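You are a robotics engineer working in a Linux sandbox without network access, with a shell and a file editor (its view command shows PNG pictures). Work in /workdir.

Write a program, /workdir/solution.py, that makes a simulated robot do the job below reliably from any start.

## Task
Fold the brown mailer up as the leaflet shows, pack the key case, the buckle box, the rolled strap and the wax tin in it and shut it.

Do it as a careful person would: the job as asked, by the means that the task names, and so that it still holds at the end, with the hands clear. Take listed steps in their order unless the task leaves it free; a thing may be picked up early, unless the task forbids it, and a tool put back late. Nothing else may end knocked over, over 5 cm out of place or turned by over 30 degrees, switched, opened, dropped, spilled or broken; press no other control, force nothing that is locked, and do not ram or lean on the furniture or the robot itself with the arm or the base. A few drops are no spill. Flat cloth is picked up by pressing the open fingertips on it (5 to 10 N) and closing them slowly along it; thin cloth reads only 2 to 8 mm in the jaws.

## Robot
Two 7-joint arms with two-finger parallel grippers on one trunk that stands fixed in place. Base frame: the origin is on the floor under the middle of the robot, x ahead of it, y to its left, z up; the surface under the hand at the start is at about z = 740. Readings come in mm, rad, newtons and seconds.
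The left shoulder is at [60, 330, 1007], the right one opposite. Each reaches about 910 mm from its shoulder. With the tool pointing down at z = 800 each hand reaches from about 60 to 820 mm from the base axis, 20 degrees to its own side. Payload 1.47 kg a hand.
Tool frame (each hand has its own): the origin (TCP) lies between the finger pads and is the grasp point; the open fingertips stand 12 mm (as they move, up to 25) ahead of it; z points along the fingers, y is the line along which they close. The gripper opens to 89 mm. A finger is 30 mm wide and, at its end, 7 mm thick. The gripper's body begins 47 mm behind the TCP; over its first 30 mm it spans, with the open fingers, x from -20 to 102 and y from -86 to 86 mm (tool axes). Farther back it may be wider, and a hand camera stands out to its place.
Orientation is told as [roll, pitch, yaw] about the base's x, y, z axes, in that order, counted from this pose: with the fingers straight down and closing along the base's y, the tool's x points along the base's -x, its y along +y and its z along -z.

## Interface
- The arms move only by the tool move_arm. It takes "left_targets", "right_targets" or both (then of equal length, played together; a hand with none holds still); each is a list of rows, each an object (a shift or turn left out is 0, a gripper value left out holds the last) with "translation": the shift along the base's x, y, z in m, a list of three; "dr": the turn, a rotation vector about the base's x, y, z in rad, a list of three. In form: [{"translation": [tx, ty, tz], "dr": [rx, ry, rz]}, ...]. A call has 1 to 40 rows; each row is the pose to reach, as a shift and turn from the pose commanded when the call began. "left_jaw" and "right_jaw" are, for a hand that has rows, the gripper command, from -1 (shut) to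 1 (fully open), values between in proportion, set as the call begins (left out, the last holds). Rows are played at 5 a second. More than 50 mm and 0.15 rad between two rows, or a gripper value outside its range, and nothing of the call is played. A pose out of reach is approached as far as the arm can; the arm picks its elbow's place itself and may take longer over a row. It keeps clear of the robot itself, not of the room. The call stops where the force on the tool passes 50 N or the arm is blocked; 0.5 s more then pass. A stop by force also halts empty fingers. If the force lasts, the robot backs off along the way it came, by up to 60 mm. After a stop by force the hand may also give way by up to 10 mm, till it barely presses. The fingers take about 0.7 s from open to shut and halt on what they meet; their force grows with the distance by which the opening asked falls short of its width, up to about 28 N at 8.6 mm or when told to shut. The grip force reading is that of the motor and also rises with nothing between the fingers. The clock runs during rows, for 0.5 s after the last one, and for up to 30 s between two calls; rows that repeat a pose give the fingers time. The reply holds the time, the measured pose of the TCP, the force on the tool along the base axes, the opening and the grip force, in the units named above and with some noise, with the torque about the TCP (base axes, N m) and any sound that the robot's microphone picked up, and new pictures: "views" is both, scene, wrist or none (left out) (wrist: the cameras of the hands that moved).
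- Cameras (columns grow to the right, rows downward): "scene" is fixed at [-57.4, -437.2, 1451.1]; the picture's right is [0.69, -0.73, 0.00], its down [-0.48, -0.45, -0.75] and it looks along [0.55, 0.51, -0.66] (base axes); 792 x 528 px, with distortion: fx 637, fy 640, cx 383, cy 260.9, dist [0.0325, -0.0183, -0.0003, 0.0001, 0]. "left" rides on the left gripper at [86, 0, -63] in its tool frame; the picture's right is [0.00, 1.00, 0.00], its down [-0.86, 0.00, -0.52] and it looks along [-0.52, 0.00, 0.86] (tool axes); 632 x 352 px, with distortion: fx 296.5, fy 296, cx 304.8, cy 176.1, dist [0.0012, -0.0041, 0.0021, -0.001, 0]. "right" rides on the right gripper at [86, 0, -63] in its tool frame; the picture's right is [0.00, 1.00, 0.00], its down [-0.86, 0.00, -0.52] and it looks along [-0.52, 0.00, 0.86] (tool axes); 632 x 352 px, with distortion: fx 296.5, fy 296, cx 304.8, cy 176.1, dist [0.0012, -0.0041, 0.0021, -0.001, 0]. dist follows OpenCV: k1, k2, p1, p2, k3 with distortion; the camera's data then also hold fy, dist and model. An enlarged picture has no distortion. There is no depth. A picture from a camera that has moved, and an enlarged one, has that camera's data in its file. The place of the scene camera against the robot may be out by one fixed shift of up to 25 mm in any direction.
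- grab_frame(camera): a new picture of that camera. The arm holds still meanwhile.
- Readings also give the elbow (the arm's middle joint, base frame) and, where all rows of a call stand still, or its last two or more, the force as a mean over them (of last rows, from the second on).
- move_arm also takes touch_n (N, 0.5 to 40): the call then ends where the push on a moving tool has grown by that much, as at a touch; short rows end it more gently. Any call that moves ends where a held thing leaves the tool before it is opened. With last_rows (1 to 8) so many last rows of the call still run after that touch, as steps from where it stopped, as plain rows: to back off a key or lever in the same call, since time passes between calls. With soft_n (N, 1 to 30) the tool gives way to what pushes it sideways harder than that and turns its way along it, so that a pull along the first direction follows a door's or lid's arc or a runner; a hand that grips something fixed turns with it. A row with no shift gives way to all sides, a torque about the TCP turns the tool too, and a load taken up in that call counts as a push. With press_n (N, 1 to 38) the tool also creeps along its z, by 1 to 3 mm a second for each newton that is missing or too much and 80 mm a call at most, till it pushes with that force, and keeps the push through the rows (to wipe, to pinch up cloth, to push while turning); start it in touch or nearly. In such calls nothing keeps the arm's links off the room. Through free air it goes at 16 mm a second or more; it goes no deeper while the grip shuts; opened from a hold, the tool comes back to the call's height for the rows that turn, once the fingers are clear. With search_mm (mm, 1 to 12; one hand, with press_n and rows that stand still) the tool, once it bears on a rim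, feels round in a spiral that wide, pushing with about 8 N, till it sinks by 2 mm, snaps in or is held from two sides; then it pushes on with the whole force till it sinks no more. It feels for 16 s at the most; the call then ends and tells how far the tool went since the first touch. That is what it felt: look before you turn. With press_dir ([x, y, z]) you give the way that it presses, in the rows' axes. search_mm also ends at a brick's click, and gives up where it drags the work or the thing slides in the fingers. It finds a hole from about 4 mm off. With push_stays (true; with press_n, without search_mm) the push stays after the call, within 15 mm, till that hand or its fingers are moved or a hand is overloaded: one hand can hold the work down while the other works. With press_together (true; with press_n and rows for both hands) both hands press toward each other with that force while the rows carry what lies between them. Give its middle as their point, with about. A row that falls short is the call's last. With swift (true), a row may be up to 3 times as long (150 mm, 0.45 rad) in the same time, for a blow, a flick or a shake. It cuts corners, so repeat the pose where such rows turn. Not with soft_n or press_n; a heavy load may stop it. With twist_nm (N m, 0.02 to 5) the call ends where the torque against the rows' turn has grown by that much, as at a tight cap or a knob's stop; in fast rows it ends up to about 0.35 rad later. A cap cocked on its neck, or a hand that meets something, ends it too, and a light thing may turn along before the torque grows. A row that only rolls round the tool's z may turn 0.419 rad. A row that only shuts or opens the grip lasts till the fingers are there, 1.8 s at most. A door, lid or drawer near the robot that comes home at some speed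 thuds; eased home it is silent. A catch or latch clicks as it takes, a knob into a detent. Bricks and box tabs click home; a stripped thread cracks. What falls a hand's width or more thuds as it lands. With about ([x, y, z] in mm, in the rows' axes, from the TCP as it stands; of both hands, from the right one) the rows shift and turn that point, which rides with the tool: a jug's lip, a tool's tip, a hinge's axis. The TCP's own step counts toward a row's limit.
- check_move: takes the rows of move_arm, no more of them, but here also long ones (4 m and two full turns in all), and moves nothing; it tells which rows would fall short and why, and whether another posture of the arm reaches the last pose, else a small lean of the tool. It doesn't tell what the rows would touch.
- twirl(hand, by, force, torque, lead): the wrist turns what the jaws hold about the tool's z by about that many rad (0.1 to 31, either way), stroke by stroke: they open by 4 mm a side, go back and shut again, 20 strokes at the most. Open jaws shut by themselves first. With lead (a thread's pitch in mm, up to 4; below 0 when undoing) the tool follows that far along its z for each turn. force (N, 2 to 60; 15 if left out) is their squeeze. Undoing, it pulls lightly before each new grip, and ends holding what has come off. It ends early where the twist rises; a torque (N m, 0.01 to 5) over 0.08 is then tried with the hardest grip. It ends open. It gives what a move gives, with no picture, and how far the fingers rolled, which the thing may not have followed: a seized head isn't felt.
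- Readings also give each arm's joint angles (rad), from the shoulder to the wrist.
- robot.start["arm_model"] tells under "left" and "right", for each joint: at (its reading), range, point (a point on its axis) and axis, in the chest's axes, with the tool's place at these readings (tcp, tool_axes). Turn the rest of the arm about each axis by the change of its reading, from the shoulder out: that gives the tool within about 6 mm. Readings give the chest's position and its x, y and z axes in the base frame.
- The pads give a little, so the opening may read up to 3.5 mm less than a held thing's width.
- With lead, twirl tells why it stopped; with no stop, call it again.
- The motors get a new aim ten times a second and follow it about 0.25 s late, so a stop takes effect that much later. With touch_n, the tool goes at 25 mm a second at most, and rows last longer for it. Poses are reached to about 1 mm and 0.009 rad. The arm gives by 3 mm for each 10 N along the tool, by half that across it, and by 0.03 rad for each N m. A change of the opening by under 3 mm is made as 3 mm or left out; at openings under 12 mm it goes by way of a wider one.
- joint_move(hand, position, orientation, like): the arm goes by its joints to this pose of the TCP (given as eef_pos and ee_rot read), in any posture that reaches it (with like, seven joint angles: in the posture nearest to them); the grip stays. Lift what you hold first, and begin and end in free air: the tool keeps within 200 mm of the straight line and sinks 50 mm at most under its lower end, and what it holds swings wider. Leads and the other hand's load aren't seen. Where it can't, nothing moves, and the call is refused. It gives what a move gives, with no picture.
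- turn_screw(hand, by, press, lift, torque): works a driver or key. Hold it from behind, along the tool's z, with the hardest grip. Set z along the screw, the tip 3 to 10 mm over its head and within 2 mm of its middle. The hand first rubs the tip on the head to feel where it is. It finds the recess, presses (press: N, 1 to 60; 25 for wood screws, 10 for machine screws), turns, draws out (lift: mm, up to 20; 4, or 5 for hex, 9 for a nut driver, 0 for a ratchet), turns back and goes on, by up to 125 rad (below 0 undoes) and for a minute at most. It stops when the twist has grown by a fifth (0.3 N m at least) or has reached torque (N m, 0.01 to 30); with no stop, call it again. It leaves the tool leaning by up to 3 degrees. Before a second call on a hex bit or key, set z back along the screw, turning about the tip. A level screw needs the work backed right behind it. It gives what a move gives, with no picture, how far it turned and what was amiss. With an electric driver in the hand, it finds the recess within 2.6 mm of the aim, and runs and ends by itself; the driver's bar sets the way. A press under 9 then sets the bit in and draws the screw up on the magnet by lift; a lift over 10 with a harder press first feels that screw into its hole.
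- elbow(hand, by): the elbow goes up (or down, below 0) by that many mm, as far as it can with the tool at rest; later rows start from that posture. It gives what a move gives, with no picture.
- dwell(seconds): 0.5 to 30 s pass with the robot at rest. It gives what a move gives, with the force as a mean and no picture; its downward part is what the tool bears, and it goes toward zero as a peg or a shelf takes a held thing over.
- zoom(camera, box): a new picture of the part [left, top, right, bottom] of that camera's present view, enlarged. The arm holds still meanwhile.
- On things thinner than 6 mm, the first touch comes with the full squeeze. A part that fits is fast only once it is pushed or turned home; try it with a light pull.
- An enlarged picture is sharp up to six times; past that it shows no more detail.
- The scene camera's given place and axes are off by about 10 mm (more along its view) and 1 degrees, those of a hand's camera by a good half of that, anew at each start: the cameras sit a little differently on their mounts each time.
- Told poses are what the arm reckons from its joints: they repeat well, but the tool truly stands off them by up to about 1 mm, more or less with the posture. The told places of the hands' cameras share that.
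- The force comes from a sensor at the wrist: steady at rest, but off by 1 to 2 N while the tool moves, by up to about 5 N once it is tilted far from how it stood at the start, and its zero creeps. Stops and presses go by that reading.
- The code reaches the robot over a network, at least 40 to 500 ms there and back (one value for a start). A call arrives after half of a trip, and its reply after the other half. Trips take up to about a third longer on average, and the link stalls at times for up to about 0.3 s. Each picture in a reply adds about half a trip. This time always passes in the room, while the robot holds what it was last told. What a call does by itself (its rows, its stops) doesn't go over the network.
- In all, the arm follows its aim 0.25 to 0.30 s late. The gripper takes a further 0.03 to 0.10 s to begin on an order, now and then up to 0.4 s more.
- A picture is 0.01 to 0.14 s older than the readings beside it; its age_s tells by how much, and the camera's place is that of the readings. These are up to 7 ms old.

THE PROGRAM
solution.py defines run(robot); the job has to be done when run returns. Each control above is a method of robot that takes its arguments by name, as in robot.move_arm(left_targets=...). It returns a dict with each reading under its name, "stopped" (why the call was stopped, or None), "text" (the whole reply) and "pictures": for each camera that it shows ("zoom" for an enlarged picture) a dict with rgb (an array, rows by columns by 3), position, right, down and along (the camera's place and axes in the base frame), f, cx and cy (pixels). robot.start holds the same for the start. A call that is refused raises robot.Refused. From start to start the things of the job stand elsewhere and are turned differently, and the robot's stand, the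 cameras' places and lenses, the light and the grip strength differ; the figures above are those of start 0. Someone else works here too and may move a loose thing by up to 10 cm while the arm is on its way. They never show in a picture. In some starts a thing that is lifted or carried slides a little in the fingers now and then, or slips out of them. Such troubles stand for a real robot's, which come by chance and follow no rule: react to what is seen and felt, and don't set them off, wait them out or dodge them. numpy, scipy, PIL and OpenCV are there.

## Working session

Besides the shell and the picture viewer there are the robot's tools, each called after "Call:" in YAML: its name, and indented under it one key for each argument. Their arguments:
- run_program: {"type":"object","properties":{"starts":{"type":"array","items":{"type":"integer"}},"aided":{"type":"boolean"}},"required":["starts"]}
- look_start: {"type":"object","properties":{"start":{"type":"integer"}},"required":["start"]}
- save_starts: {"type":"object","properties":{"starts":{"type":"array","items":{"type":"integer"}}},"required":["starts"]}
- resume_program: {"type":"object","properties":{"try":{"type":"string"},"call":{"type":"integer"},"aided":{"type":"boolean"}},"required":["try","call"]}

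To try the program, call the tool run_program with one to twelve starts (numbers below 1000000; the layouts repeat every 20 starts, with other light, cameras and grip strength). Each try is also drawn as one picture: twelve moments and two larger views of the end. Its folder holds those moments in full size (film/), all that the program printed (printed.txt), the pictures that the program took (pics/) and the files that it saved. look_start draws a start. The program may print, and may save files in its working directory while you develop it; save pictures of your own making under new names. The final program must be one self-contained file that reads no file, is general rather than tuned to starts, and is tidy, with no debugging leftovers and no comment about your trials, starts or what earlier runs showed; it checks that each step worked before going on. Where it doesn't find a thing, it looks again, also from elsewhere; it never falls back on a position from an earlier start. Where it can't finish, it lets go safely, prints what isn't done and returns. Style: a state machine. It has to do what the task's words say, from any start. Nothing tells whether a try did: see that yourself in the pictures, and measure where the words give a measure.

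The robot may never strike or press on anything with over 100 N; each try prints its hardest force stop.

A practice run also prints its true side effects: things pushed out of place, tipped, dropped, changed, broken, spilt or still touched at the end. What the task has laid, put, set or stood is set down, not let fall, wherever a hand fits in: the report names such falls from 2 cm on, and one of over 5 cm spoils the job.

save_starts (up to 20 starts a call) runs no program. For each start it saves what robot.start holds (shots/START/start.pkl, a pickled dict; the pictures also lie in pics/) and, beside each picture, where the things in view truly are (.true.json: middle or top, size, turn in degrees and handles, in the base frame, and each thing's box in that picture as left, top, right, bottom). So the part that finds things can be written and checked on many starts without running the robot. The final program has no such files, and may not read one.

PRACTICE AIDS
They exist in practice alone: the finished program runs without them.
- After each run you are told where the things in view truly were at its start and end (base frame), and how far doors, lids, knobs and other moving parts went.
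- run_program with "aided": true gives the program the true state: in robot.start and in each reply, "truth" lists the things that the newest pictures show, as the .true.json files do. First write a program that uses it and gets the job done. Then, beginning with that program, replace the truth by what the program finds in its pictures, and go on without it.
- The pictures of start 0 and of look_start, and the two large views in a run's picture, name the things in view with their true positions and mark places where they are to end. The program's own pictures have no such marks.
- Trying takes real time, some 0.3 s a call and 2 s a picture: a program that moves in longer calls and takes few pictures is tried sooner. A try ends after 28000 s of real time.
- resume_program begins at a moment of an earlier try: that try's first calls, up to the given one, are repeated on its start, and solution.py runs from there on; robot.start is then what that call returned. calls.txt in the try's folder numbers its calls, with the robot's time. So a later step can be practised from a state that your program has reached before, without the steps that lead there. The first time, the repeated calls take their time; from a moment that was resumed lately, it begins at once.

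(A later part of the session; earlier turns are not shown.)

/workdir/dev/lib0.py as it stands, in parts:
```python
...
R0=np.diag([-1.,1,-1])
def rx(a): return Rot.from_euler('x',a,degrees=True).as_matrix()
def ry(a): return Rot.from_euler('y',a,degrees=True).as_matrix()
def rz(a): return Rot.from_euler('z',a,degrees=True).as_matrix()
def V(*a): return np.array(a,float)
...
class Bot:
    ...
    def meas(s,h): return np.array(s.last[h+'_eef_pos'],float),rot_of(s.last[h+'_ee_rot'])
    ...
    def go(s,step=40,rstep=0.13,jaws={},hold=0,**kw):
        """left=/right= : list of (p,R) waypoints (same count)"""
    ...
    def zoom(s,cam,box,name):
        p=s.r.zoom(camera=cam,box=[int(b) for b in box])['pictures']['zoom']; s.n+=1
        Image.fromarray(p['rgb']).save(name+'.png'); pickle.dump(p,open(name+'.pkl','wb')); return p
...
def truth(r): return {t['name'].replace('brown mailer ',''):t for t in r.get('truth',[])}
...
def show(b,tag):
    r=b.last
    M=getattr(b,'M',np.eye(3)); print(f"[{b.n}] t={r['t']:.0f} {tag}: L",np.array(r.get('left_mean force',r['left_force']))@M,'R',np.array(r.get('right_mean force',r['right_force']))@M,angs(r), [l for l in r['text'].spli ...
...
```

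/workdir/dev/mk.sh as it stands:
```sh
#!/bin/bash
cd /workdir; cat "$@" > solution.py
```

Call:
run_program:
  starts: [2]
  aided: true

```text
start 2: the program ran to its end; ended at 24 s after 12 calls; force stops 0; side effects: mailer is still touched; mailer front is still touched; mailer back is still touched; picture: runs/011_start2/film.png
truly, at the start (base frame, mm): brown mailer middle [426.0, 134.0, 741.0], turned -71.0 degrees; key case middle [360.0, -353.0, 758.0], turned 126.0 degrees; brown mailer inside top [430.0, 136.0, 743.0], turned -71.0 degrees; buckle box middle [435.0, -300.0, 759.0], turned 126.0 degrees; rolled strap middle [378.0, -222.0, 759.0], turned 126.0 degrees; wax tin middle [300.0, -272.0, 758.0], turned 126.0 degrees; brown mailer front wall middle [336.0, 103.0, 741.0], turned to 0.0 degrees (shut 90.0, open 0.0); brown mailer right front ear middle [380.0, -18.0, 741.0], turned to -0.0 degrees (shut 90.0, open 0.0); brown mailer right outer wall middle [471.0, 7.0, 741.0], turned to 0.0 degrees (shut 90.0, open 0.0); spares board middle [376.0, -288.0, 744.0], turned 126.0 degrees; brown mailer right wall top middle [483.0, -26.0, 741.0], turned to 0.0 degrees (shut 90.0, open 0.0); brown mailer back wall middle [516.0, 166.0, 741.0], turned to -0.0 degrees (shut 90.0, open 0.0); brown mailer right inner wall middle [494.0, -58.0, 741.0], turned to 0.0 degrees (shut 90.0, open 0.0); brown mailer right back ear middle [558.0, 44.0, 741.0], turned to 0.0 degrees (shut 90.0, open 0.0); brown mailer left front ear middle [295.0, 224.0, 741.0], turned to -0.0 degrees (shut 90.0, open 0.0); brown mailer left outer wall middle [381.0, 262.0, 741.0], turned to 0.0 degrees (shut 90.0, open 0.0)
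truly, at the end (base frame, mm): brown mailer middle [431.0, 135.0, 749.0], turned -71.0 degrees; brown mailer inside top [435.0, 137.0, 750.0], turned -71.0 degrees; buckle box middle [435.0, -300.0, 759.0], turned 126.0 degrees; rolled strap middle [378.0, -222.0, 759.0], turned 126.0 degrees; wax tin middle [300.0, -272.0, 758.0], turned 126.0 degrees; brown mailer front wall middle [342.0, 104.0, 763.0], turned to 5.0 degrees (shut 90.0, open 0.0); brown mailer back wall middle [521.0, 167.0, 741.0], turned to 6.9 degrees (shut 90.0, open 0.0); brown mailer right front ear middle [386.0, -17.0, 763.0], turned to 0.0 degrees (shut 90.0, open 0.0); brown mailer left back ear middle [477.0, 288.0, 741.0], turned to 0.0 degrees (shut 90.0, open 0.0); brown mailer left outer wall middle [386.0, 262.0, 750.0], turned to 0.8 degrees (shut 90.0, open 0.0); brown mailer lid middle [610.0, 198.0, 742.0], turned to 0.0 degrees (shut 90.0, open 0.0); brown mailer right outer wall middle [476.0, 8.0, 750.0], turned to 0.8 degrees (shut 90.0, open 0.0); brown mailer right back ear middle [562.0, 45.0, 742.0], turned to 0.0 degrees (shut 90.0, open 0.0); brown mailer left front ear middle [301.0, 226.0, 763.0], turned to 0.0 degrees (shut 90.0, open 0.0); brown mailer left wall top middle [375.0, 295.0, 750.0], turned to -0.0 degrees (shut 90.0, open 0.0); brown mailer right wall top middle [488.0, -25.0, 750.0], turned to -0.0 degrees (shut 90.0, open 0.0)
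truly, parts that move: brown mailer front wall turns from 90 (shut) to 0 (open) degrees: 0 at the start, 0 to 5 on the way, 5 at the end; brown mailer right front ear turns from 90 (shut) to 0 (open) degrees: -0 at the start, -0 to -0 on the way, 0 at the end; brown mailer right outer wall turns from 90 (shut) to 0 (open) degrees: 0 at the start, 0 to 0.8 on the way, 0.8 at the end; brown mailer right wall top turns from 90 (shut) to 0 (open) degrees: 0 at the start, 0 to 0 on the way, -0 at the end; brown mailer back wall turns from 90 (shut) to 0 (open) degrees: -0 at the start, -0 to 6.9 on the way, 6.9 at the end; brown mailer right inner wall turns from 90 (shut) to 0 (open) degrees: 0 at the start, 0 to 0 on the way, 0 at the end; brown mailer right back ear turns from 90 (shut) to 0 (open) degrees: 0 at the start, 0 to 0 on the way, 0 at the end; brown mailer left front ear turns from 90 (shut) to 0 (open) degrees: -0 at the start, -0 to -0 on the way, 0 at the end
[2] t=10 pre: L [-0.2  0.1 -0.1] R [0.  0.1 0. ] [426.0, 134.0, 741.0] yaw -71.0 tilt 0 | FW=0 BW=-0 RFE=-0 LBE=0 LOW=0 LID=0 ROW=0 RBE=0 LFE=-0 LWT=0 []
[0.295, 0.269, -0.068, 2.381, 1.079, 0.627, -0.332] [0.855, 0.403, 0.105, 2.159, -0.14, 0.545, 2.306]
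[3] t=12 hold: L [-6.4  3.6 16.8] R [-0.1  0.   0.1] [427.0, 134.0, 742.0] yaw -71.0 tilt 0 | FW=-0 BW=0 RFE=-0 LBE=0 LOW=0 LID=-0 ROW=0 RBE=0 LFE=-0 LWT=-0 []
[4] t=15 down: L [-6.1  3.3 16.6] R [0.1 0.  0.4] [427.0, 134.0, 742.0] yaw -71.0 tilt 0 | FW=-0 BW=0 RFE=-0 LBE=0 LOW=0 LID=-0 ROW=0 RBE=0 LFE=-0 RWT=-0 []
[5] t=16 x -126: L [-5.8  3.2 16.1] R [0.  0.3 0.1] [427.0, 134.0, 742.0] yaw -71.0 tilt 0 | FW=-0 BW=0 RFE=-0 LBE=0 LOW=0 ROW=0 LID=-0 RBE=0 LFE=-0 RWT=-0 []
[6] t=17 x -124: L [-5.2  3.  16.3] R [-1.5 -0.1  0.2] [427.0, 134.0, 742.0] yaw -71.0 tilt 0 | FW=-0 BW=0 RFE=0 LBE=0 LOW=0 ROW=0 LID=0 RBE=0 LFE=-0 RWT=-0 []
[7] t=18 x -123: L [-3.4  2.2 13.9] R [-3.   0.2  0.1] [428.0, 134.0, 742.0] yaw -71.0 tilt 0 | FW=-0 BW=0 RFE=0 LBE=0 LOW=0 ROW=0 LID=-0 RBE=0 LFE=0 RWT=-0 []
[8] t=19 a 5: L [-3.   2.3 13.8] R [-2.3 -0.7 -0.4] [429.0, 134.0, 743.0] yaw -71.0 tilt 1 | FW=0 BW=1 RFE=0 LBE=0 LOW=0 ROW=0 LID=-0 RBE=0 LFE=0 RWT=-0 []
[9] t=20 a 10: L [-2.7  2.2 13.8] R [-2.6 -0.7 -0.6] [429.0, 135.0, 744.0] yaw -71.0 tilt 3 | FW=1 BW=3 RFE=0 LBE=0 LOW=0 ROW=0 LID=-0 RBE=0 LFE=0 RWT=-0 []
[10] t=22 a 20: L [-1.3  1.5 13.9] R [-3.7 -1.5 -0.3] [430.0, 135.0, 747.0] yaw -71.0 tilt 5 | FW=2 BW=5 RFE=0 LBE=0 LOW=0 ROW=1 LID=-0 RBE=0 LFE=0 RWT=-0 []
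[11] t=24 a 30: L [ 1.   0.9 12.2] R [-7.2 -1.2 -0.1] [431.0, 135.0, 749.0] yaw -71.0 tilt 7 | FW=5 BW=7 RFE=0 LBE=0 LOW=1 LID=0 ROW=1 RBE=0 LFE=0 LWT=-0 []
```

```bash
cd /workdir; cat > dev/t3.py <<'E'
def run(robot):
    b=Bot(robot); T=truth(robot.start)
    c=V(*T['brown mailer']['centre'][:2],740); M=b.M=rz(T['brown mailer']['yaw']+90)
    def P(tip,R,off=(0,0,24.6)): R=M@R; return (c+M@V(*tip)-R@V(*off),R)
    Rh=rx(-30)@rz(180)@R0
    Rl=ry(-3)@rz(90)@R0   # camera to -Y ; tool y = -X
    o=(0,44.45,12.2); Y=-35
    b.go(left=P((0,150,250),Rh),right=P((-133,Y-200,250),Rl,o),jaws={'right':89,'left':0})
    b.go(left=P((0,55,15),Rh),right=P((-133,Y,15),Rl,o),hold=1); show(b,'pre')
    b.go(left=P((0,55,-3),Rh),step=3,hold=2); show(b,'hold')
    b.go(right=P((-130,Y,0),Rl,o),step=3,hold=2); show(b,f'down')
    for x in (-124,-123):
        b.go(right=P((x,Y,0.2),Rl,o),step=3); show(b,f'x {x}')
    def arc(a,r=59,dz=0): return P((-64-r*np.cos(np.radians(a)),Y,0.2+dz+r*np.sin(np.radians(a))),Rl,o)
    for a in (5,10,20,30,45):
        b.go(right=arc(a),step=3,hold=2); show(b,f'a {a}')
    for a in (60,75,90):
        b.go(right=arc(a,54),step=3,hold=2); show(b,f'a {a}')
    robot.dwell(seconds=5); b.n+=1
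    for a in (90,80,70,60,50,40):
        b.go(right=arc(a,54),step=3,hold=2); show(b,f'a {a}')
    b.zoom('scene',[300,200,520,400],'z')
E
dev/mk.sh dev/lib0.py dev/t3.py
```

```text
(no output)
```

Call:
run_program:
  starts: [2]
  aided: true

```text
start 2: the program ran to its end; ended at 51 s after 22 calls; force stops 0; side effects: mailer is still touched; picture: runs/012_start2/film.png
truly, at the start (base frame, mm): brown mailer middle [426.0, 134.0, 741.0], turned -71.0 degrees; key case middle [360.0, -353.0, 758.0], turned 126.0 degrees; brown mailer inside top [430.0, 136.0, 743.0], turned -71.0 degrees; buckle box middle [435.0, -300.0, 759.0], turned 126.0 degrees; rolled strap middle [378.0, -222.0, 759.0], turned 126.0 degrees; wax tin middle [300.0, -272.0, 758.0], turned 126.0 degrees; brown mailer front wall middle [336.0, 103.0, 741.0], turned to 0.0 degrees (shut 90.0, open 0.0); brown mailer right front ear middle [380.0, -18.0, 741.0], turned to -0.0 degrees (shut 90.0, open 0.0); brown mailer right outer wall middle [471.0, 7.0, 741.0], turned to 0.0 degrees (shut 90.0, open 0.0); spares board middle [376.0, -288.0, 744.0], turned 126.0 degrees; brown mailer right wall top middle [483.0, -26.0, 741.0], turned to 0.0 degrees (shut 90.0, open 0.0); brown mailer back wall middle [516.0, 166.0, 741.0], turned to -0.0 degrees (shut 90.0, open 0.0); brown mailer right inner wall middle [494.0, -58.0, 741.0], turned to 0.0 degrees (shut 90.0, open 0.0); brown mailer right back ear middle [558.0, 44.0, 741.0], turned to 0.0 degrees (shut 90.0, open 0.0); brown mailer left front ear middle [295.0, 224.0, 741.0], turned to -0.0 degrees (shut 90.0, open 0.0); brown mailer left outer wall middle [381.0, 262.0, 741.0], turned to 0.0 degrees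 (shut 90.0, open 0.0)
truly, at the end (base frame, mm): brown mailer middle [429.0, 134.0, 741.0], turned -70.0 degrees; brown mailer inside top [432.0, 136.0, 743.0], turned -70.0 degrees; buckle box middle [435.0, -300.0, 759.0], turned 126.0 degrees; rolled strap middle [378.0, -222.0, 759.0], turned 126.0 degrees; wax tin middle [300.0, -272.0, 758.0], turned 126.0 degrees; brown mailer front wall middle [339.0, 102.0, 742.0], turned to 0.4 degrees (shut 90.0, open 0.0); brown mailer left outer wall middle [383.0, 261.0, 741.0], turned to 0.0 degrees (shut 90.0, open 0.0); brown mailer left wall top middle [371.0, 294.0, 742.0], turned to -0.0 degrees (shut 90.0, open 0.0); brown mailer right front ear middle [383.0, -19.0, 742.0], turned to -0.0 degrees (shut 90.0, open 0.0); brown mailer left back ear middle [474.0, 287.0, 742.0], turned to 0.0 degrees (shut 90.0, open 0.0); brown mailer left front ear middle [296.0, 223.0, 742.0], turned to 0.0 degrees (shut 90.0, open 0.0); brown mailer back wall middle [519.0, 167.0, 741.0], turned to 0.0 degrees (shut 90.0, open 0.0); brown mailer right outer wall middle [474.0, 7.0, 741.0], turned to 0.0 degrees (shut 90.0, open 0.0); brown mailer left inner wall middle [360.0, 326.0, 742.0], turned to -0.0 degrees (shut 90.0, open 0.0); brown mailer right wall top middle [486.0, -26.0, 742.0], turned to -0.0 degrees (shut 90.0, open 0.0); brown mailer right inner wall middle [497.0, -58.0, 742.0], turned to -0.0 degrees (shut 90.0, open 0.0)
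truly, parts that move: brown mailer front wall turns from 90 (shut) to 0 (open) degrees: 0 at the start, 0 to 3.1 on the way, 0.4 at the end; brown mailer right front ear turns from 90 (shut) to 0 (open) degrees: -0 at the start, -0 to -0 on the way, -0 at the end; brown mailer right outer wall turns from 90 (shut) to 0 (open) degrees: 0 at the start, 0 to 0 on the way, 0 at the end; brown mailer right wall top turns from 90 (shut) to 0 (open) degrees: 0 at the start, 0 to 0 on the way, -0 at the end; brown mailer back wall turns from 90 (shut) to 0 (open) degrees: -0 at the start, -0 to -0 on the way, 0 at the end; brown mailer right inner wall turns from 90 (shut) to 0 (open) degrees: 0 at the start, 0 to 0 on the way, -0 at the end; brown mailer right back ear turns from 90 (shut) to 0 (open) degrees: 0 at the start, 0 to 0 on the way, 0 at the end; brown mailer left front ear turns from 90 (shut) to 0 (open) degrees: -0 at the start, -0 to -0 on the way, 0 at the end
  0.5  0.3] [427.0, 134.0, 741.0] yaw -71.0 tilt 0 | FW=0 LOW=0 RFE=0 LWT=-0 LBE=0 LFE=0 BW=0 ROW=0 LIW=-0 RWT=-0 []
[6] t=17 x -123: L [-4.   3.2 17.4] R [-3.8 -0.9  0.6] [427.0, 134.0, 741.0] yaw -70.0 tilt 0 | FW=0 LOW=0 RFE=0 LWT=-0 LBE=0 LFE=0 BW=0 ROW=0 LIW=-0 RWT=-0 []
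[7] t=19 a 5: L [-3.2  3.  17.1] R [-3.3 -0.8 -0.9] [428.0, 134.0, 741.0] yaw -70.0 tilt 0 | FW=3 LOW=0 RFE=0 LWT=-0 LBE=0 LFE=0 BW=0 ROW=-0 LIW=-0 RWT=-0 []
[8] t=20 a 10: L [-3.   2.8 17. ] R [-0.   0.2  0. ] [428.0, 134.0, 741.0] yaw -70.0 tilt 0 | FW=0 LOW=0 RFE=0 LWT=-0 LBE=0 LFE=0 BW=0 ROW=0 LIW=-0 RWT=-0 []
[9] t=22 a 20: L [-2.9  2.7 16.9] R [-0.   0.  -0.1] [428.0, 134.0, 741.0] yaw -70.0 tilt 0 | FW=0 LOW=0 RFE=0 LWT=-0 LBE=0 LFE=0 BW=0 ROW=0 LIW=-0 RWT=-0 []
[10] t=24 a 30: L [-2.8  2.7 16.9] R [-0.2  0.1 -0. ] [428.0, 134.0, 741.0] yaw -70.0 tilt 0 | FW=0 LOW=0 LWT=-0 RFE=0 LBE=0 LFE=0 BW=0 ROW=0 LIW=-0 RWT=-0 []
[11] t=27 a 45: L [-2.7  2.7 16.9] R [-0.1  0.2  0.1] [428.0, 134.0, 741.0] yaw -70.0 tilt 0 | FW=0 LOW=0 LWT=-0 RFE=0 LBE=0 LFE=0 BW=0 ROW=0 LIW=-0 RWT=-0 []
[12] t=29 a 60: L [-2.6  2.6 16.8] R [ 0.1  0.1 -0.1] [428.0, 134.0, 741.0] yaw -70.0 tilt 0 | LOW=0 FW=0 LWT=-0 LBE=0 LFE=0 BW=0 RFE=0 ROW=0 LIW=-0 RWT=-0 []
[13] t=31 a 75: L [-2.6  2.5 16.8] R [-0.   0.2  0.2] [428.0, 134.0, 741.0] yaw -70.0 tilt 0 | LOW=0 FW=0 LWT=-0 LBE=0 LFE=0 BW=0 ROW=0 RFE=0 LIW=-0 RWT=-0 []
[14] t=33 a 90: L [-2.6  2.5 16.8] R [-0.1  0.  -0.1] [428.0, 134.0, 741.0] yaw -70.0 tilt 0 | LOW=0 FW=0 LWT=-0 LBE=0 LFE=0 BW=0 ROW=0 RFE=0 LIW=-0 RWT=-0 []
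[16] t=40 a 90: L [-2.4  2.3 16.5] R [-0.1  0.  -0. ] [428.0, 134.0, 741.0] yaw -70.0 tilt 0 | LOW=0 FW=0 LWT=-0 LBE=0 LFE=0 BW=0 ROW=0 RFE=-0 LIW=-0 RWT=-0 []
[17] t=42 a 80: L [-2.3  2.3 16.5] R [0.2 0.1 0. ] [428.0, 134.0, 741.0] yaw -70.0 tilt 0 | LOW=0 FW=0 LWT=-0 LBE=0 LFE=0 BW=0 ROW=0 RFE=-0 LIW=-0 RWT=-0 []
[18] t=44 a 70: L [-2.2  2.2 16.3] R [ 0.1  0.4 -0. ] [428.0, 134.0, 741.0] yaw -70.0 tilt 0 | LOW=0 FW=0 LWT=-0 LBE=0 LFE=0 BW=0 RFE=-0 ROW=0 LIW=-0 RWT=-0 []
[19] t=46 a 60: L [-2.2  2.2 16.4] R [0.1 0.  0. ] [428.0, 134.0, 741.0] yaw -70.0 tilt 0 | LOW=0 FW=0 LWT=-0 LBE=0 LFE=0 BW=0 RFE=-0 ROW=0 LIW=-0 RWT=-0 []
[20] t=48 a 50: L [-2.1  2.2 16.3] R [-0.1  0.2  0.2] [428.0, 134.0, 741.0] yaw -70.0 tilt 0 | LOW=0 FW=0 LWT=-0 LBE=0 RFE=-0 LFE=0 BW=0 ROW=0 LIW=-0 RWT=-0 []
[21] t=50 a 40: L [-2.1  2.1 16.3] R [ 0.   0.2 -0. ] [428.0, 134.0, 741.0] yaw -70.0 tilt 0 | FW=0 LOW=0 LWT=-0 RFE=-0 LBE=0 LFE=0 BW=0 ROW=0 LIW=-0 RWT=-0 []
```

```bash
cd /workdir; cat > dev/t3.py <<'E'
def run(robot):
    b=Bot(robot); T=truth(robot.start)
    c=V(*T['brown mailer']['centre'][:2],740); M=b.M=rz(T['brown mailer']['yaw']+90)
    def P(tip,R,off=(0,0,24.6)): R=M@R; return (c+M@V(*tip)-R@V(*off),R)
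    Rh=rx(-35)@rz(180)@R0
    Rl=ry(-3)@rz(90)@R0   # camera to -Y ; tool y = -X
    o=(0,44.45,12.2); Y=-27
    b.go(left=P((0,150,250),Rh),right=P((-133,Y-200,250),Rl,o),jaws={'right':89,'left':0})
    b.go(left=P((10,35,15),Rh),right=P((-133,Y,15),Rl,o),hold=1); show(b,'pre')
    b.go(left=P((10,35,-5),Rh),step=3,hold=2); show(b,'hold')
    def sh(tag):
        r=b.last; t=truth(r); f=np.array(r['right_force'])@M
        print(tag,f,'FW',t['front wall']['now'],t['brown mailer']['centre'],t['brown mailer']['tilt'])
    for tilt,N in ((8,4),(2.5,4),(8,8),(2.5,8),(2.5,12)):
        Rl=ry(-tilt)@rz(90)@R0; z0=7*np.sin(np.radians(tilt))-0.1
        b.go(right=[P((-132,Y,12),Rl,o),P((-132,Y,z0),Rl,o)],step=6,hold=1); sh(f'--- tilt {tilt} N {N}')
        x=-126
        for i in range(8):
            b.go(right=P((x,Y,z0),Rl,o)); f=-(np.array(b.last['right_force'])@M)[0]
            if f>N-.7: break
            x+=np.clip((N-f)/3,.4,2)
        sh(f'x {x:.1f}')
        ok=True
        for dz in (1.5,3,5,8,12):
            b.go(right=P((x+62-np.sqrt(62**2-dz**2),Y,z0+dz),Rl,o),step=3); sh(f'dz {dz}')
            if dz>=3 and truth(b.last)['front wall']['now']<dz*.3: ok=False; break
        if ok: break
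        b.go(right=P((-132,Y,12),Rl,o))
E
dev/mk.sh dev/lib0.py dev/t3.py
```

```text
(no output)
```

Call:
run_program:
  starts: [2]
  aided: true

```text
start 2: the program ran to its end; ended at 52 s after 40 calls; force stops 0; side effects: mailer is still touched; mailer front is still touched; picture: runs/013_start2/film.png
truly, at the start (base frame, mm): brown mailer middle [426.0, 134.0, 741.0], turned -71.0 degrees; key case middle [360.0, -353.0, 758.0], turned 126.0 degrees; brown mailer inside top [430.0, 136.0, 743.0], turned -71.0 degrees; buckle box middle [435.0, -300.0, 759.0], turned 126.0 degrees; rolled strap middle [378.0, -222.0, 759.0], turned 126.0 degrees; wax tin middle [300.0, -272.0, 758.0], turned 126.0 degrees; brown mailer front wall middle [336.0, 103.0, 741.0], turned to 0.0 degrees (shut 90.0, open 0.0); brown mailer right front ear middle [380.0, -18.0, 741.0], turned to -0.0 degrees (shut 90.0, open 0.0); brown mailer right outer wall middle [471.0, 7.0, 741.0], turned to 0.0 degrees (shut 90.0, open 0.0); spares board middle [376.0, -288.0, 744.0], turned 126.0 degrees; brown mailer right wall top middle [483.0, -26.0, 741.0], turned to 0.0 degrees (shut 90.0, open 0.0); brown mailer back wall middle [516.0, 166.0, 741.0], turned to -0.0 degrees (shut 90.0, open 0.0); brown mailer right inner wall middle [494.0, -58.0, 741.0], turned to 0.0 degrees (shut 90.0, open 0.0); brown mailer right back ear middle [558.0, 44.0, 741.0], turned to 0.0 degrees (shut 90.0, open 0.0); brown mailer left front ear middle [295.0, 224.0, 741.0], turned to -0.0 degrees (shut 90.0, open 0.0); brown mailer left outer wall middle [381.0, 262.0, 741.0], turned to 0.0 degrees (shut 90.0, open 0.0)
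truly, at the end (base frame, mm): brown mailer middle [430.0, 135.0, 741.0], turned -70.0 degrees; brown mailer inside top [434.0, 136.0, 743.0], turned -70.0 degrees; buckle box middle [435.0, -300.0, 759.0], turned 126.0 degrees; rolled strap middle [378.0, -222.0, 759.0], turned 126.0 degrees; wax tin middle [300.0, -272.0, 758.0], turned 126.0 degrees; brown mailer front wall middle [341.0, 102.0, 746.0], turned to 9.1 degrees (shut 90.0, open 0.0); brown mailer left outer wall middle [384.0, 262.0, 742.0], turned to 0.1 degrees (shut 90.0, open 0.0); brown mailer back wall middle [520.0, 167.0, 741.0], turned to 0.0 degrees (shut 90.0, open 0.0); brown mailer right front ear middle [386.0, -18.0, 746.0], turned to -0.0 degrees (shut 90.0, open 0.0); brown mailer left back ear middle [475.0, 288.0, 742.0], turned to 0.0 degrees (shut 90.0, open 0.0); brown mailer left wall top middle [372.0, 294.0, 742.0], turned to -0.0 degrees (shut 90.0, open 0.0); brown mailer left front ear middle [298.0, 223.0, 746.0], turned to 0.0 degrees (shut 90.0, open 0.0); brown mailer right outer wall middle [476.0, 8.0, 742.0], turned to 0.0 degrees (shut 90.0, open 0.0); brown mailer left inner wall middle [360.0, 327.0, 742.0], turned to -0.0 degrees (shut 90.0, open 0.0); brown mailer right wall top middle [488.0, -25.0, 742.0], turned to -0.0 degrees (shut 90.0, open 0.0); brown mailer lid middle [608.0, 200.0, 742.0], turned to 0.0 degrees (shut 90.0, open 0.0)
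truly, parts that move: brown mailer front wall turns from 90 (shut) to 0 (open) degrees: 0 at the start, 0 to 9.1 on the way, 9.1 at the end; brown mailer right front ear turns from 90 (shut) to 0 (open) degrees: -0 at the start, -0 to -0 on the way, -0 at the end; brown mailer right outer wall turns from 90 (shut) to 0 (open) degrees: 0 at the start, 0 to 0 on the way, 0 at the end; brown mailer right wall top turns from 90 (shut) to 0 (open) degrees: 0 at the start, 0 to 0 on the way, -0 at the end; brown mailer back wall turns from 90 (shut) to 0 (open) degrees: -0 at the start, -0 to -0 on the way, 0 at the end; brown mailer right inner wall turns from 90 (shut) to 0 (open) degrees: 0 at the start, 0 to 0 on the way, 0 at the end; brown mailer right back ear turns from 90 (shut) to 0 (open) degrees: 0 at the start, 0 to 0 on the way, 0 at the end; brown mailer left front ear turns from 90 (shut) to 0 (open) degrees: -0 at the start, -0 to -0 on the way, 0 at the end
[2] t=10 pre: L [-0.2  0.4  0. ] R [-0.2  0.1  0.2] [426.0, 134.0, 741.0] yaw -71.0 tilt 0 | FW=0 LOW=0 BW=-0 RFE=-0 LBE=0 LWT=0 LFE=-0 ROW=0 LIW=0 RWT=0 []
[3] t=13 hold: L [-6.   4.3 22.4] R [-0.1  0.2 -0. ] [427.0, 134.0, 741.0] yaw -71.0 tilt 0 | FW=0 LOW=0 BW=0 RFE=0 LBE=0 LWT=-0 LFE=0 ROW=0 LIW=-0 RWT=-0 []
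--- tilt 8 N 4 [0.  0.3 0.1] FW 0.0 [427.0, 134.0, 741.0] 0
x -123.2 [-4.1 -0.8  0.4] FW 0.0 [427.0, 134.0, 741.0] 0
dz 1.5 [-4.  -0.8 -0.3] FW 0.2 [427.0, 134.0, 741.0] 0
dz 3 [-3.6 -0.6 -0.6] FW 1.5 [427.0, 134.0, 741.0] 0
dz 5 [-2.5 -0.7 -1.2] FW 3.6 [427.0, 134.0, 741.0] 0
dz 8 [-3.2 -0.9 -1.6] FW 5.9 [428.0, 134.0, 741.0] 0
dz 12 [0.1 0.2 0. ] FW 0.3 [428.0, 134.0, 741.0] 0
--- tilt 2.5 N 4 [-0.   0.5  0.7] FW 0.3 [428.0, 134.0, 741.0] 0
x -122.5 [-3.9  0.4  1.2] FW 0.0 [428.0, 134.0, 741.0] 0
dz 1.5 [-3.4  0.4 -0.1] FW 0.1 [428.0, 134.0, 741.0] 0
dz 3 [-3.2  0.9 -0.4] FW 1.4 [428.0, 134.0, 741.0] 0
dz 5 [-2.6 -0.2 -1.1] FW 3.1 [428.0, 134.0, 741.0] 0
dz 8 [-2.7  0.1 -1.7] FW 5.4 [428.0, 134.0, 741.0] 0
dz 12 [0.1 0.1 0. ] FW 0.4 [428.0, 134.0, 741.0] 0
--- tilt 8 N 8 [0.3 0.3 0.2] FW 0.4 [428.0, 134.0, 741.0] 0
x -118.0 [-6.8 -2.1  1.5] FW 0.2 [429.0, 134.0, 741.0] 0
dz 1.5 [-6.8 -1.9  0.5] FW 0.5 [430.0, 135.0, 741.0] 0
dz 3 [-5.9 -1.  -0.6] FW 1.4 [430.0, 135.0, 741.0] 0
dz 5 [-5.5 -0.6 -1. ] FW 3.1 [430.0, 135.0, 741.0] 0
dz 8 [-5.3 -0.2 -1.6] FW 5.6 [430.0, 135.0, 741.0] 0
dz 12 [-5.2 -0.2 -2.1] FW 9.1 [430.0, 135.0, 741.0] 0
```

```bash
cd /workdir; cat > dev/t3.py <<'E'
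def run(robot):
    b=Bot(robot); b.n=40
    c=V(430,135,740); M=b.M=rz(19.6)
    def P(tip,R,off=(0,0,24.6)): R=M@R; return (c+M@V(*tip)-R@V(*off),R)
    o=(0,44.45,12.2); Y=-27; Rl=ry(-8)@rz(90)@R0
    p,R=b.meas('right'); tip=M.T@(p+R@V(*o)-c); print(tip)
    def sh(tag):
        r=b.last; t=truth(r); f=np.array(r['right_mean force'])@M; a=np.radians(t['front wall']['now'])
        print(tag,f,'FW',t['front wall']['now'],'tan %.2f rad %.2f'%(-f[0]*np.sin(a)-f[2]*np.cos(a),-f[0]*np.cos(a)+f[2]*np.sin(a)),t['brown mailer']['centre'],t['brown mailer']['tilt'])
    r0=np.hypot(tip[0]+64,tip[2]-1.5)-.5; print(r0)
    def arc(a,r): return P((-64-r*np.cos(np.radians(a)),Y,1.5+r*np.sin(np.radians(a))),Rl,o)
    for a,dr in ((15,0),(20,0),(27,0),(35,0),(45,0),(55,-1),(65,-4),(80,-8),(90,-10)):
        b.go(right=arc(a,r0+dr),step=3,hold=2); sh(a)
    robot.dwell(seconds=5); b.n+=1
    for a in (90,85,80,70,60,50,40):
        b.go(right=arc(a,r0-10),step=3,hold=2); sh(a)
    b.go(right=P((-140,Y,30),Rl,o),hold=2); sh('off')
    b.last=robot.dwell(seconds=10); sh('10 s')
    b.last=robot.dwell(seconds=30); sh('30 s')
    b.zoom('scene',[300,200,520,400],'z')
E
dev/mk.sh dev/lib0.py dev/t3.py
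```

```text
(no output)
```

Call:
resume_program:
  try: "013_start2"
  call: 40
  aided: true

```text
start 2: the program ran to its end; ended at 129 s after 21 calls; force stops 0; side effects: mailer is still touched; picture: runs/014_start2/film.png
truly, at the start (base frame, mm): brown mailer middle [426.0, 134.0, 741.0], turned -71.0 degrees; key case middle [360.0, -353.0, 758.0], turned 126.0 degrees; brown mailer inside top [430.0, 136.0, 743.0], turned -71.0 degrees; buckle box middle [435.0, -300.0, 759.0], turned 126.0 degrees; rolled strap middle [378.0, -222.0, 759.0], turned 126.0 degrees; wax tin middle [300.0, -272.0, 758.0], turned 126.0 degrees; brown mailer front wall middle [336.0, 103.0, 741.0], turned to 0.0 degrees (shut 90.0, open 0.0); brown mailer right front ear middle [380.0, -18.0, 741.0], turned to -0.0 degrees (shut 90.0, open 0.0); brown mailer right outer wall middle [471.0, 7.0, 741.0], turned to 0.0 degrees (shut 90.0, open 0.0); spares board middle [376.0, -288.0, 744.0], turned 126.0 degrees; brown mailer right wall top middle [483.0, -26.0, 741.0], turned to 0.0 degrees (shut 90.0, open 0.0); brown mailer back wall middle [516.0, 166.0, 741.0], turned to -0.0 degrees (shut 90.0, open 0.0); brown mailer right inner wall middle [494.0, -58.0, 741.0], turned to 0.0 degrees (shut 90.0, open 0.0); brown mailer right back ear middle [558.0, 44.0, 741.0], turned to 0.0 degrees (shut 90.0, open 0.0); brown mailer left front ear middle [295.0, 224.0, 741.0], turned to -0.0 degrees (shut 90.0, open 0.0); brown mailer left outer wall middle [381.0, 262.0, 741.0], turned to 0.0 degrees (shut 90.0, open 0.0)
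truly, at the end (base frame, mm): brown mailer middle [431.0, 135.0, 741.0], turned -70.0 degrees; brown mailer inside top [435.0, 136.0, 743.0], turned -70.0 degrees; buckle box middle [435.0, -300.0, 759.0], turned 126.0 degrees; rolled strap middle [378.0, -222.0, 759.0], turned 126.0 degrees; wax tin middle [300.0, -272.0, 758.0], turned 126.0 degrees; brown mailer front wall middle [341.0, 102.0, 741.0], turned to 0.0 degrees (shut 90.0, open 0.0); brown mailer left outer wall middle [384.0, 261.0, 742.0], turned to 0.1 degrees (shut 90.0, open 0.0); brown mailer back wall middle [521.0, 167.0, 741.0], turned to 0.0 degrees (shut 90.0, open 0.0); brown mailer right front ear middle [387.0, -19.0, 742.0], turned to 0.0 degrees (shut 90.0, open 0.0); brown mailer left back ear middle [475.0, 288.0, 742.0], turned to 0.0 degrees (shut 90.0, open 0.0); brown mailer left wall top middle [372.0, 294.0, 742.0], turned to -0.0 degrees (shut 90.0, open 0.0); brown mailer left front ear middle [298.0, 223.0, 742.0], turned to 0.0 degrees (shut 90.0, open 0.0); brown mailer right outer wall middle [477.0, 8.0, 741.0], turned to 0.0 degrees (shut 90.0, open 0.0); brown mailer left inner wall middle [361.0, 326.0, 742.0], turned to -0.0 degrees (shut 90.0, open 0.0); brown mailer right wall top middle [489.0, -25.0, 742.0], turned to -0.0 degrees (shut 90.0, open 0.0); brown mailer lid middle [609.0, 200.0, 742.0], turned to -0.0 degrees (shut 90.0, open 0.0)
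truly, parts that move: brown mailer front wall turns from 90 (shut) to 0 (open) degrees: 0 at the start, 0 to 9.1 on the way, 0 at the end; brown mailer right front ear turns from 90 (shut) to 0 (open) degrees: -0 at the start, -0 to -0 on the way, 0 at the end; brown mailer right outer wall turns from 90 (shut) to 0 (open) degrees: 0 at the start, 0 to 0 on the way, 0 at the end; brown mailer right wall top turns from 90 (shut) to 0 (open) degrees: 0 at the start, 0 to 0 on the way, -0 at the end; brown mailer back wall turns from 90 (shut) to 0 (open) degrees: -0 at the start, -0 to -0 on the way, 0 at the end; brown mailer right inner wall turns from 90 (shut) to 0 (open) degrees: 0 at the start, 0 to 0 on the way, 0 at the end; brown mailer right back ear turns from 90 (shut) to 0 (open) degrees: 0 at the start, 0 to 0 on the way, 0 at the end; brown mailer left front ear turns from 90 (shut) to 0 (open) degrees: -0 at the start, -0 to -0 on the way, 0 at the end
[-125.2  -26.7   10.4]
61.33289470602088
15 [0.1 0.4 0. ] FW 0.0 tan -0.04 rad -0.15 [431.0, 135.0, 741.0] 0
20 [ 0.1  0.2 -0. ] FW 0.0 tan 0.04 rad -0.15 [431.0, 135.0, 741.0] 0
27 [ 0.1  0.2 -0.2] FW 0.0 tan 0.18 rad -0.10 [431.0, 135.0, 741.0] 0
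35 [0.1 0.1 0.2] FW 0.0 tan -0.20 rad -0.07 [431.0, 135.0, 741.0] 0
45 [-0.1  0.4 -0.2] FW 0.0 tan 0.18 rad 0.09 [431.0, 135.0, 741.0] 0
55 [0.  0.1 0.1] FW 0.0 tan -0.10 rad -0.02 [431.0, 135.0, 741.0] 0
65 [0.2 0.2 0.1] FW 0.0 tan -0.07 rad -0.16 [431.0, 135.0, 741.0] 0
80 [ 0.   0.1 -0. ] FW 0.0 tan 0.01 rad -0.01 [431.0, 135.0, 741.0] 0
90 [-0.1  0.3  0.1] FW 0.0 tan -0.08 rad 0.08 [431.0, 135.0, 741.0] 0
90 [-0.1  0.3  0.1] FW 0.0 tan -0.06 rad 0.12 [431.0, 135.0, 741.0] 0
85 [ 0.   0.2 -0. ] FW 0.0 tan 0.02 rad -0.01 [431.0, 135.0, 741.0] 0
80 [0.1 0.2 0.1] FW 0.0 tan -0.13 rad -0.07 [431.0, 135.0, 741.0] 0
70 [ 0.2  0.1 -0. ] FW 0.0 tan 0.02 rad -0.25 [431.0, 135.0, 741.0] 0
60 [0.  0.1 0.1] FW 0.0 tan -0.07 rad -0.03 [431.0, 135.0, 741.0] 0
50 [0.  0.1 0.1] FW 0.0 tan -0.12 rad -0.04 [431.0, 135.0, 741.0] 0
40 [0.2 0.2 0.1] FW 0.0 tan -0.15 rad -0.22 [431.0, 135.0, 741.0] 0
off [-0.   0.1  0. ] FW 0.0 tan 0.00 rad 0.04 [431.0, 135.0, 741.0] 0
10 s [ 0.1  0.1 -0.1] FW 0.0 tan 0.06 rad -0.11 [431.0, 135.0, 741.0] 0
30 s [ 0.1  0.1 -0.1] FW 0.0 tan 0.05 rad -0.09 [431.0, 135.0, 741.0] 0
```

```bash
cd /workdir; cat >> dev/lib0.py <<'E'
def tipz(w): return float(np.interp(w,[0,20,30,45,60,70,80,89],[24.6,25.4,25.1,23.7,21.2,18.9,15.8,12.2]))
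E
cat > dev/t3.py <<'E'
def run(robot):
    b=Bot(robot); T=truth(robot.start)
    c=V(*T['brown mailer']['centre'][:2],740); M=b.M=rz(T['brown mailer']['yaw']+90)
    def P(tip,R,off=(0,0,24.6)): R=M@R; return (c+M@V(*tip)-R@V(*off),R)
    Rh=ry(20)@rz(180)@R0
    Rl=ry(-7)@rz(90)@R0   # camera to -Y ; tool y = -X
    W=40; o=(0,W/2,tipz(W)); Y=-27
    b.go(left=P((0,150,250),Rh),right=P((-133,Y-200,250),Rl,o),jaws={'right':W,'left':0})
    b.go(left=P((0,Y+10,20),Rh),right=P((-133,Y,15),Rl,o),hold=1); show(b,'pre')
    b.go(left=P((0,Y+10,-1),Rh),step=3,hold=2); show(b,'hold')
    def sh(tag):
        r=b.last; t=truth(r); f=np.array(r.get('right_mean force',r['right_force']))@M; a=np.radians(t['front wall']['now'])
        p,R=b.meas('right'); tip=M.T@(p+R@V(*o)-c)
        print(b.n,tag,f,'FW',t['front wall']['now'],'tan %.2f rad %.2f'%(-f[0]*np.sin(a)-f[2]*np.cos(a),-f[0]*np.cos(a)+f[2]*np.sin(a)),t['brown mailer']['centre'],t['brown mailer']['tilt'],tip)
        return t['front wall']['now']
    z0=0.6
    b.go(right=P((-132,Y,z0),Rl,o),step=6,hold=1); sh('down')
    b.go(right=P((-118,Y,z0),Rl,o),step=3,hold=1); sh('in')
    def arc(a,r): return P((-64-r*np.cos(np.radians(a)),Y,z0+r*np.sin(np.radians(a))),Rl,o)
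    for a in (8,14,20,28,36,45):
        b.go(right=arc(a,54),step=3,hold=2)
        if sh(a)<a/3: return
    b.go(right=[arc(40,56),arc(30,58),arc(30,70)],step=3,hold=2); sh('off')
    b.last=robot.dwell(seconds=5); b.n+=1; sh('5 s')
    b.zoom('scene',[300,200,520,400],'z')
E
dev/mk.sh dev/lib0.py dev/t3.py
```

```text
(no output)
```

Call:
run_program:
  starts: [2]
  aided: true

```text
start 2: the program ran to its end; ended at 18 s after 6 calls; force stops 0; side effects: mailer is still touched; picture: runs/015_start2/film.png
truly, at the start (base frame, mm): brown mailer middle [426.0, 134.0, 741.0], turned -71.0 degrees; key case middle [360.0, -353.0, 758.0], turned 126.0 degrees; brown mailer inside top [430.0, 136.0, 743.0], turned -71.0 degrees; buckle box middle [435.0, -300.0, 759.0], turned 126.0 degrees; rolled strap middle [378.0, -222.0, 759.0], turned 126.0 degrees; wax tin middle [300.0, -272.0, 758.0], turned 126.0 degrees; brown mailer front wall middle [336.0, 103.0, 741.0], turned to 0.0 degrees (shut 90.0, open 0.0); brown mailer right front ear middle [380.0, -18.0, 741.0], turned to -0.0 degrees (shut 90.0, open 0.0); brown mailer right outer wall middle [471.0, 7.0, 741.0], turned to 0.0 degrees (shut 90.0, open 0.0); spares board middle [376.0, -288.0, 744.0], turned 126.0 degrees; brown mailer right wall top middle [483.0, -26.0, 741.0], turned to 0.0 degrees (shut 90.0, open 0.0); brown mailer back wall middle [516.0, 166.0, 741.0], turned to -0.0 degrees (shut 90.0, open 0.0); brown mailer right inner wall middle [494.0, -58.0, 741.0], turned to 0.0 degrees (shut 90.0, open 0.0); brown mailer right back ear middle [558.0, 44.0, 741.0], turned to 0.0 degrees (shut 90.0, open 0.0); brown mailer left front ear middle [295.0,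 224.0, 741.0], turned to -0.0 degrees (shut 90.0, open 0.0); brown mailer left outer wall middle [381.0, 262.0, 741.0], turned to 0.0 degrees (shut 90.0, open 0.0)
truly, at the end (base frame, mm): brown mailer middle [427.0, 134.0, 741.0], turned -71.0 degrees; brown mailer inside top [431.0, 135.0, 743.0], turned -71.0 degrees; buckle box middle [435.0, -300.0, 759.0], turned 126.0 degrees; rolled strap middle [378.0, -222.0, 759.0], turned 126.0 degrees; wax tin middle [300.0, -272.0, 758.0], turned 126.0 degrees; brown mailer front wall middle [337.0, 103.0, 741.0], turned to 0.0 degrees (shut 90.0, open 0.0); brown mailer back wall middle [518.0, 166.0, 742.0], turned to 0.0 degrees (shut 90.0, open 0.0); brown mailer right front ear middle [381.0, -18.0, 742.0], turned to 0.0 degrees (shut 90.0, open 0.0); brown mailer right outer wall middle [472.0, 7.0, 741.0], turned to 0.0 degrees (shut 90.0, open 0.0); brown mailer right back ear middle [559.0, 44.0, 742.0], turned to 0.0 degrees (shut 90.0, open 0.0); brown mailer right wall top middle [483.0, -26.0, 742.0], turned to -0.0 degrees (shut 90.0, open 0.0); brown mailer left outer wall middle [383.0, 261.0, 741.0], turned to 0.0 degrees (shut 90.0, open 0.0); brown mailer left front ear middle [296.0, 224.0, 742.0], turned to 0.0 degrees (shut 90.0, open 0.0); brown mailer left back ear middle [474.0, 287.0, 742.0], turned to 0.0 degrees (shut 90.0, open 0.0); brown mailer lid middle [606.0, 197.0, 742.0], turned to -0.1 degrees (shut 90.0, open 0.0); brown mailer right inner wall middle [495.0, -59.0, 742.0], turned to -0.0 degrees (shut 90.0, open 0.0)
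truly, parts that move: brown mailer front wall turns from 90 (shut) to 0 (open) degrees: 0 at the start, 0 to 0 on the way, 0 at the end; brown mailer right front ear turns from 90 (shut) to 0 (open) degrees: -0 at the start, -0 to -0 on the way, 0 at the end; brown mailer right outer wall turns from 90 (shut) to 0 (open) degrees: 0 at the start, 0 to 0 on the way, 0 at the end; brown mailer right wall top turns from 90 (shut) to 0 (open) degrees: 0 at the start, 0 to 0 on the way, -0 at the end; brown mailer back wall turns from 90 (shut) to 0 (open) degrees: -0 at the start, -0 to -0 on the way, 0 at the end; brown mailer right inner wall turns from 90 (shut) to 0 (open) degrees: 0 at the start, 0 to 0 on the way, -0 at the end; brown mailer right back ear turns from 90 (shut) to 0 (open) degrees: 0 at the start, 0 to 0 on the way, 0 at the end; brown mailer left front ear turns from 90 (shut) to 0 (open) degrees: -0 at the start, -0 to -0 on the way, 0 at the end
[2] t=10 pre: L [-0.3  0.4  0. ] R [0.3 0.1 0.1] [426.0, 134.0, 741.0] yaw -71.0 tilt 0 | FW=0 BW=-0 RFE=-0 ROW=0 RBE=0 LOW=0 RWT=0 LFE=-0 LBE=0 LID=0 []
[3] t=13 hold: L [-5.9  6.4 19.5] R [ 0.1  0.  -0. ] [426.0, 134.0, 741.0] yaw -71.0 tilt 0 | FW=0 BW=0 RFE=0 ROW=0 RBE=0 RWT=-0 LOW=0 LFE=0 LBE=0 LID=-0 []
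4 down [-0.   0.2  0.2] FW 0.0 tan -0.20 rad 0.03 [426.0, 134.0, 741.0] 0 [-131.9  -26.8    0.7]
5 in [-4.3 -0.7  6.5] FW -0.0 tan -6.50 rad 4.28 [427.0, 134.0, 741.0] 0 [-120.1  -25.5    3.1]
6 8 [0.  0.2 0.1] FW 0.0 tan -0.08 rad -0.05 [427.0, 134.0, 741.0] 0 [-117.9  -26.6    8.4]
```

```bash
cd /workdir; cat > dev/t3.py <<'E'
def run(robot):
    b=Bot(robot); T=truth(robot.start)
    c=V(*T['brown mailer']['centre'][:2],740); M=b.M=rz(T['brown mailer']['yaw']+90)
    def P(tip,R,off=(0,0,24.6)): R=M@R; return (c+M@V(*tip)-R@V(*off),R)
    Rh=ry(25)@rz(180)@R0
    Rl=ry(-4)@rz(90)@R0   # camera to -Y ; tool y = -X
    W=60; o=(0,W/2,tipz(W)); Y=-27
    b.go(left=P((0,150,250),Rh),right=P((-133,Y-200,250),Rl,o),jaws={'right':W,'left':0})
    b.go(left=P((0,Y+10,20),Rh),right=P((-133,Y,15),Rl,o),hold=1); show(b,'pre')
    b.go(left=P((0,Y+10,0),Rh),step=3,hold=2); show(b,'hold')
    def sh(tag):
        r=b.last; t=truth(r); f=np.array(r.get('right_mean force',r['right_force']))@M; a=np.radians(t['front wall']['now'])
        p,R=b.meas('right'); tip=M.T@(p+R@V(*o)-c)
        print(b.n,tag,f,'FW',t['front wall']['now'],'tan %.2f rad %.2f'%(-f[0]*np.sin(a)-f[2]*np.cos(a),-f[0]*np.cos(a)+f[2]*np.sin(a)),t['brown mailer']['centre'],t['brown mailer']['tilt'],tip)
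        return t['front wall']['now']
    for zz,x in ((-1.5,-119),(-3,-117),(-3,-114)):
        b.go(right=[P((-131,Y,12),Rl,o),P((-131,Y,zz),Rl,o)],step=6,hold=1); sh('--down')
        b.go(right=P((-123,Y,zz),Rl,o),step=3,hold=1); sh('in')
        b.go(right=P((x,Y,zz),Rl,o),step=3,hold=1); sh('in')
        def arc(a,r): return P((-64-r*np.cos(np.radians(a)),Y,r*np.sin(np.radians(a))),Rl,o)
        r=-64-x; ok=True
        for a in (2,8,14,20,28,36,45):
            b.go(right=arc(a,r),step=3,hold=1)
            if sh(a)<(a-4)/3: ok=False; break
        if ok: break
    b.go(right=[arc(40,56),arc(30,58),arc(30,70)],step=3,hold=2); sh('off')
    b.last=robot.dwell(seconds=5); b.n+=1; sh('5 s')
    b.zoom('scene',[300,200,520,400],'z')
E
dev/mk.sh dev/lib0.py dev/t3.py
```

```text
(no output)
```

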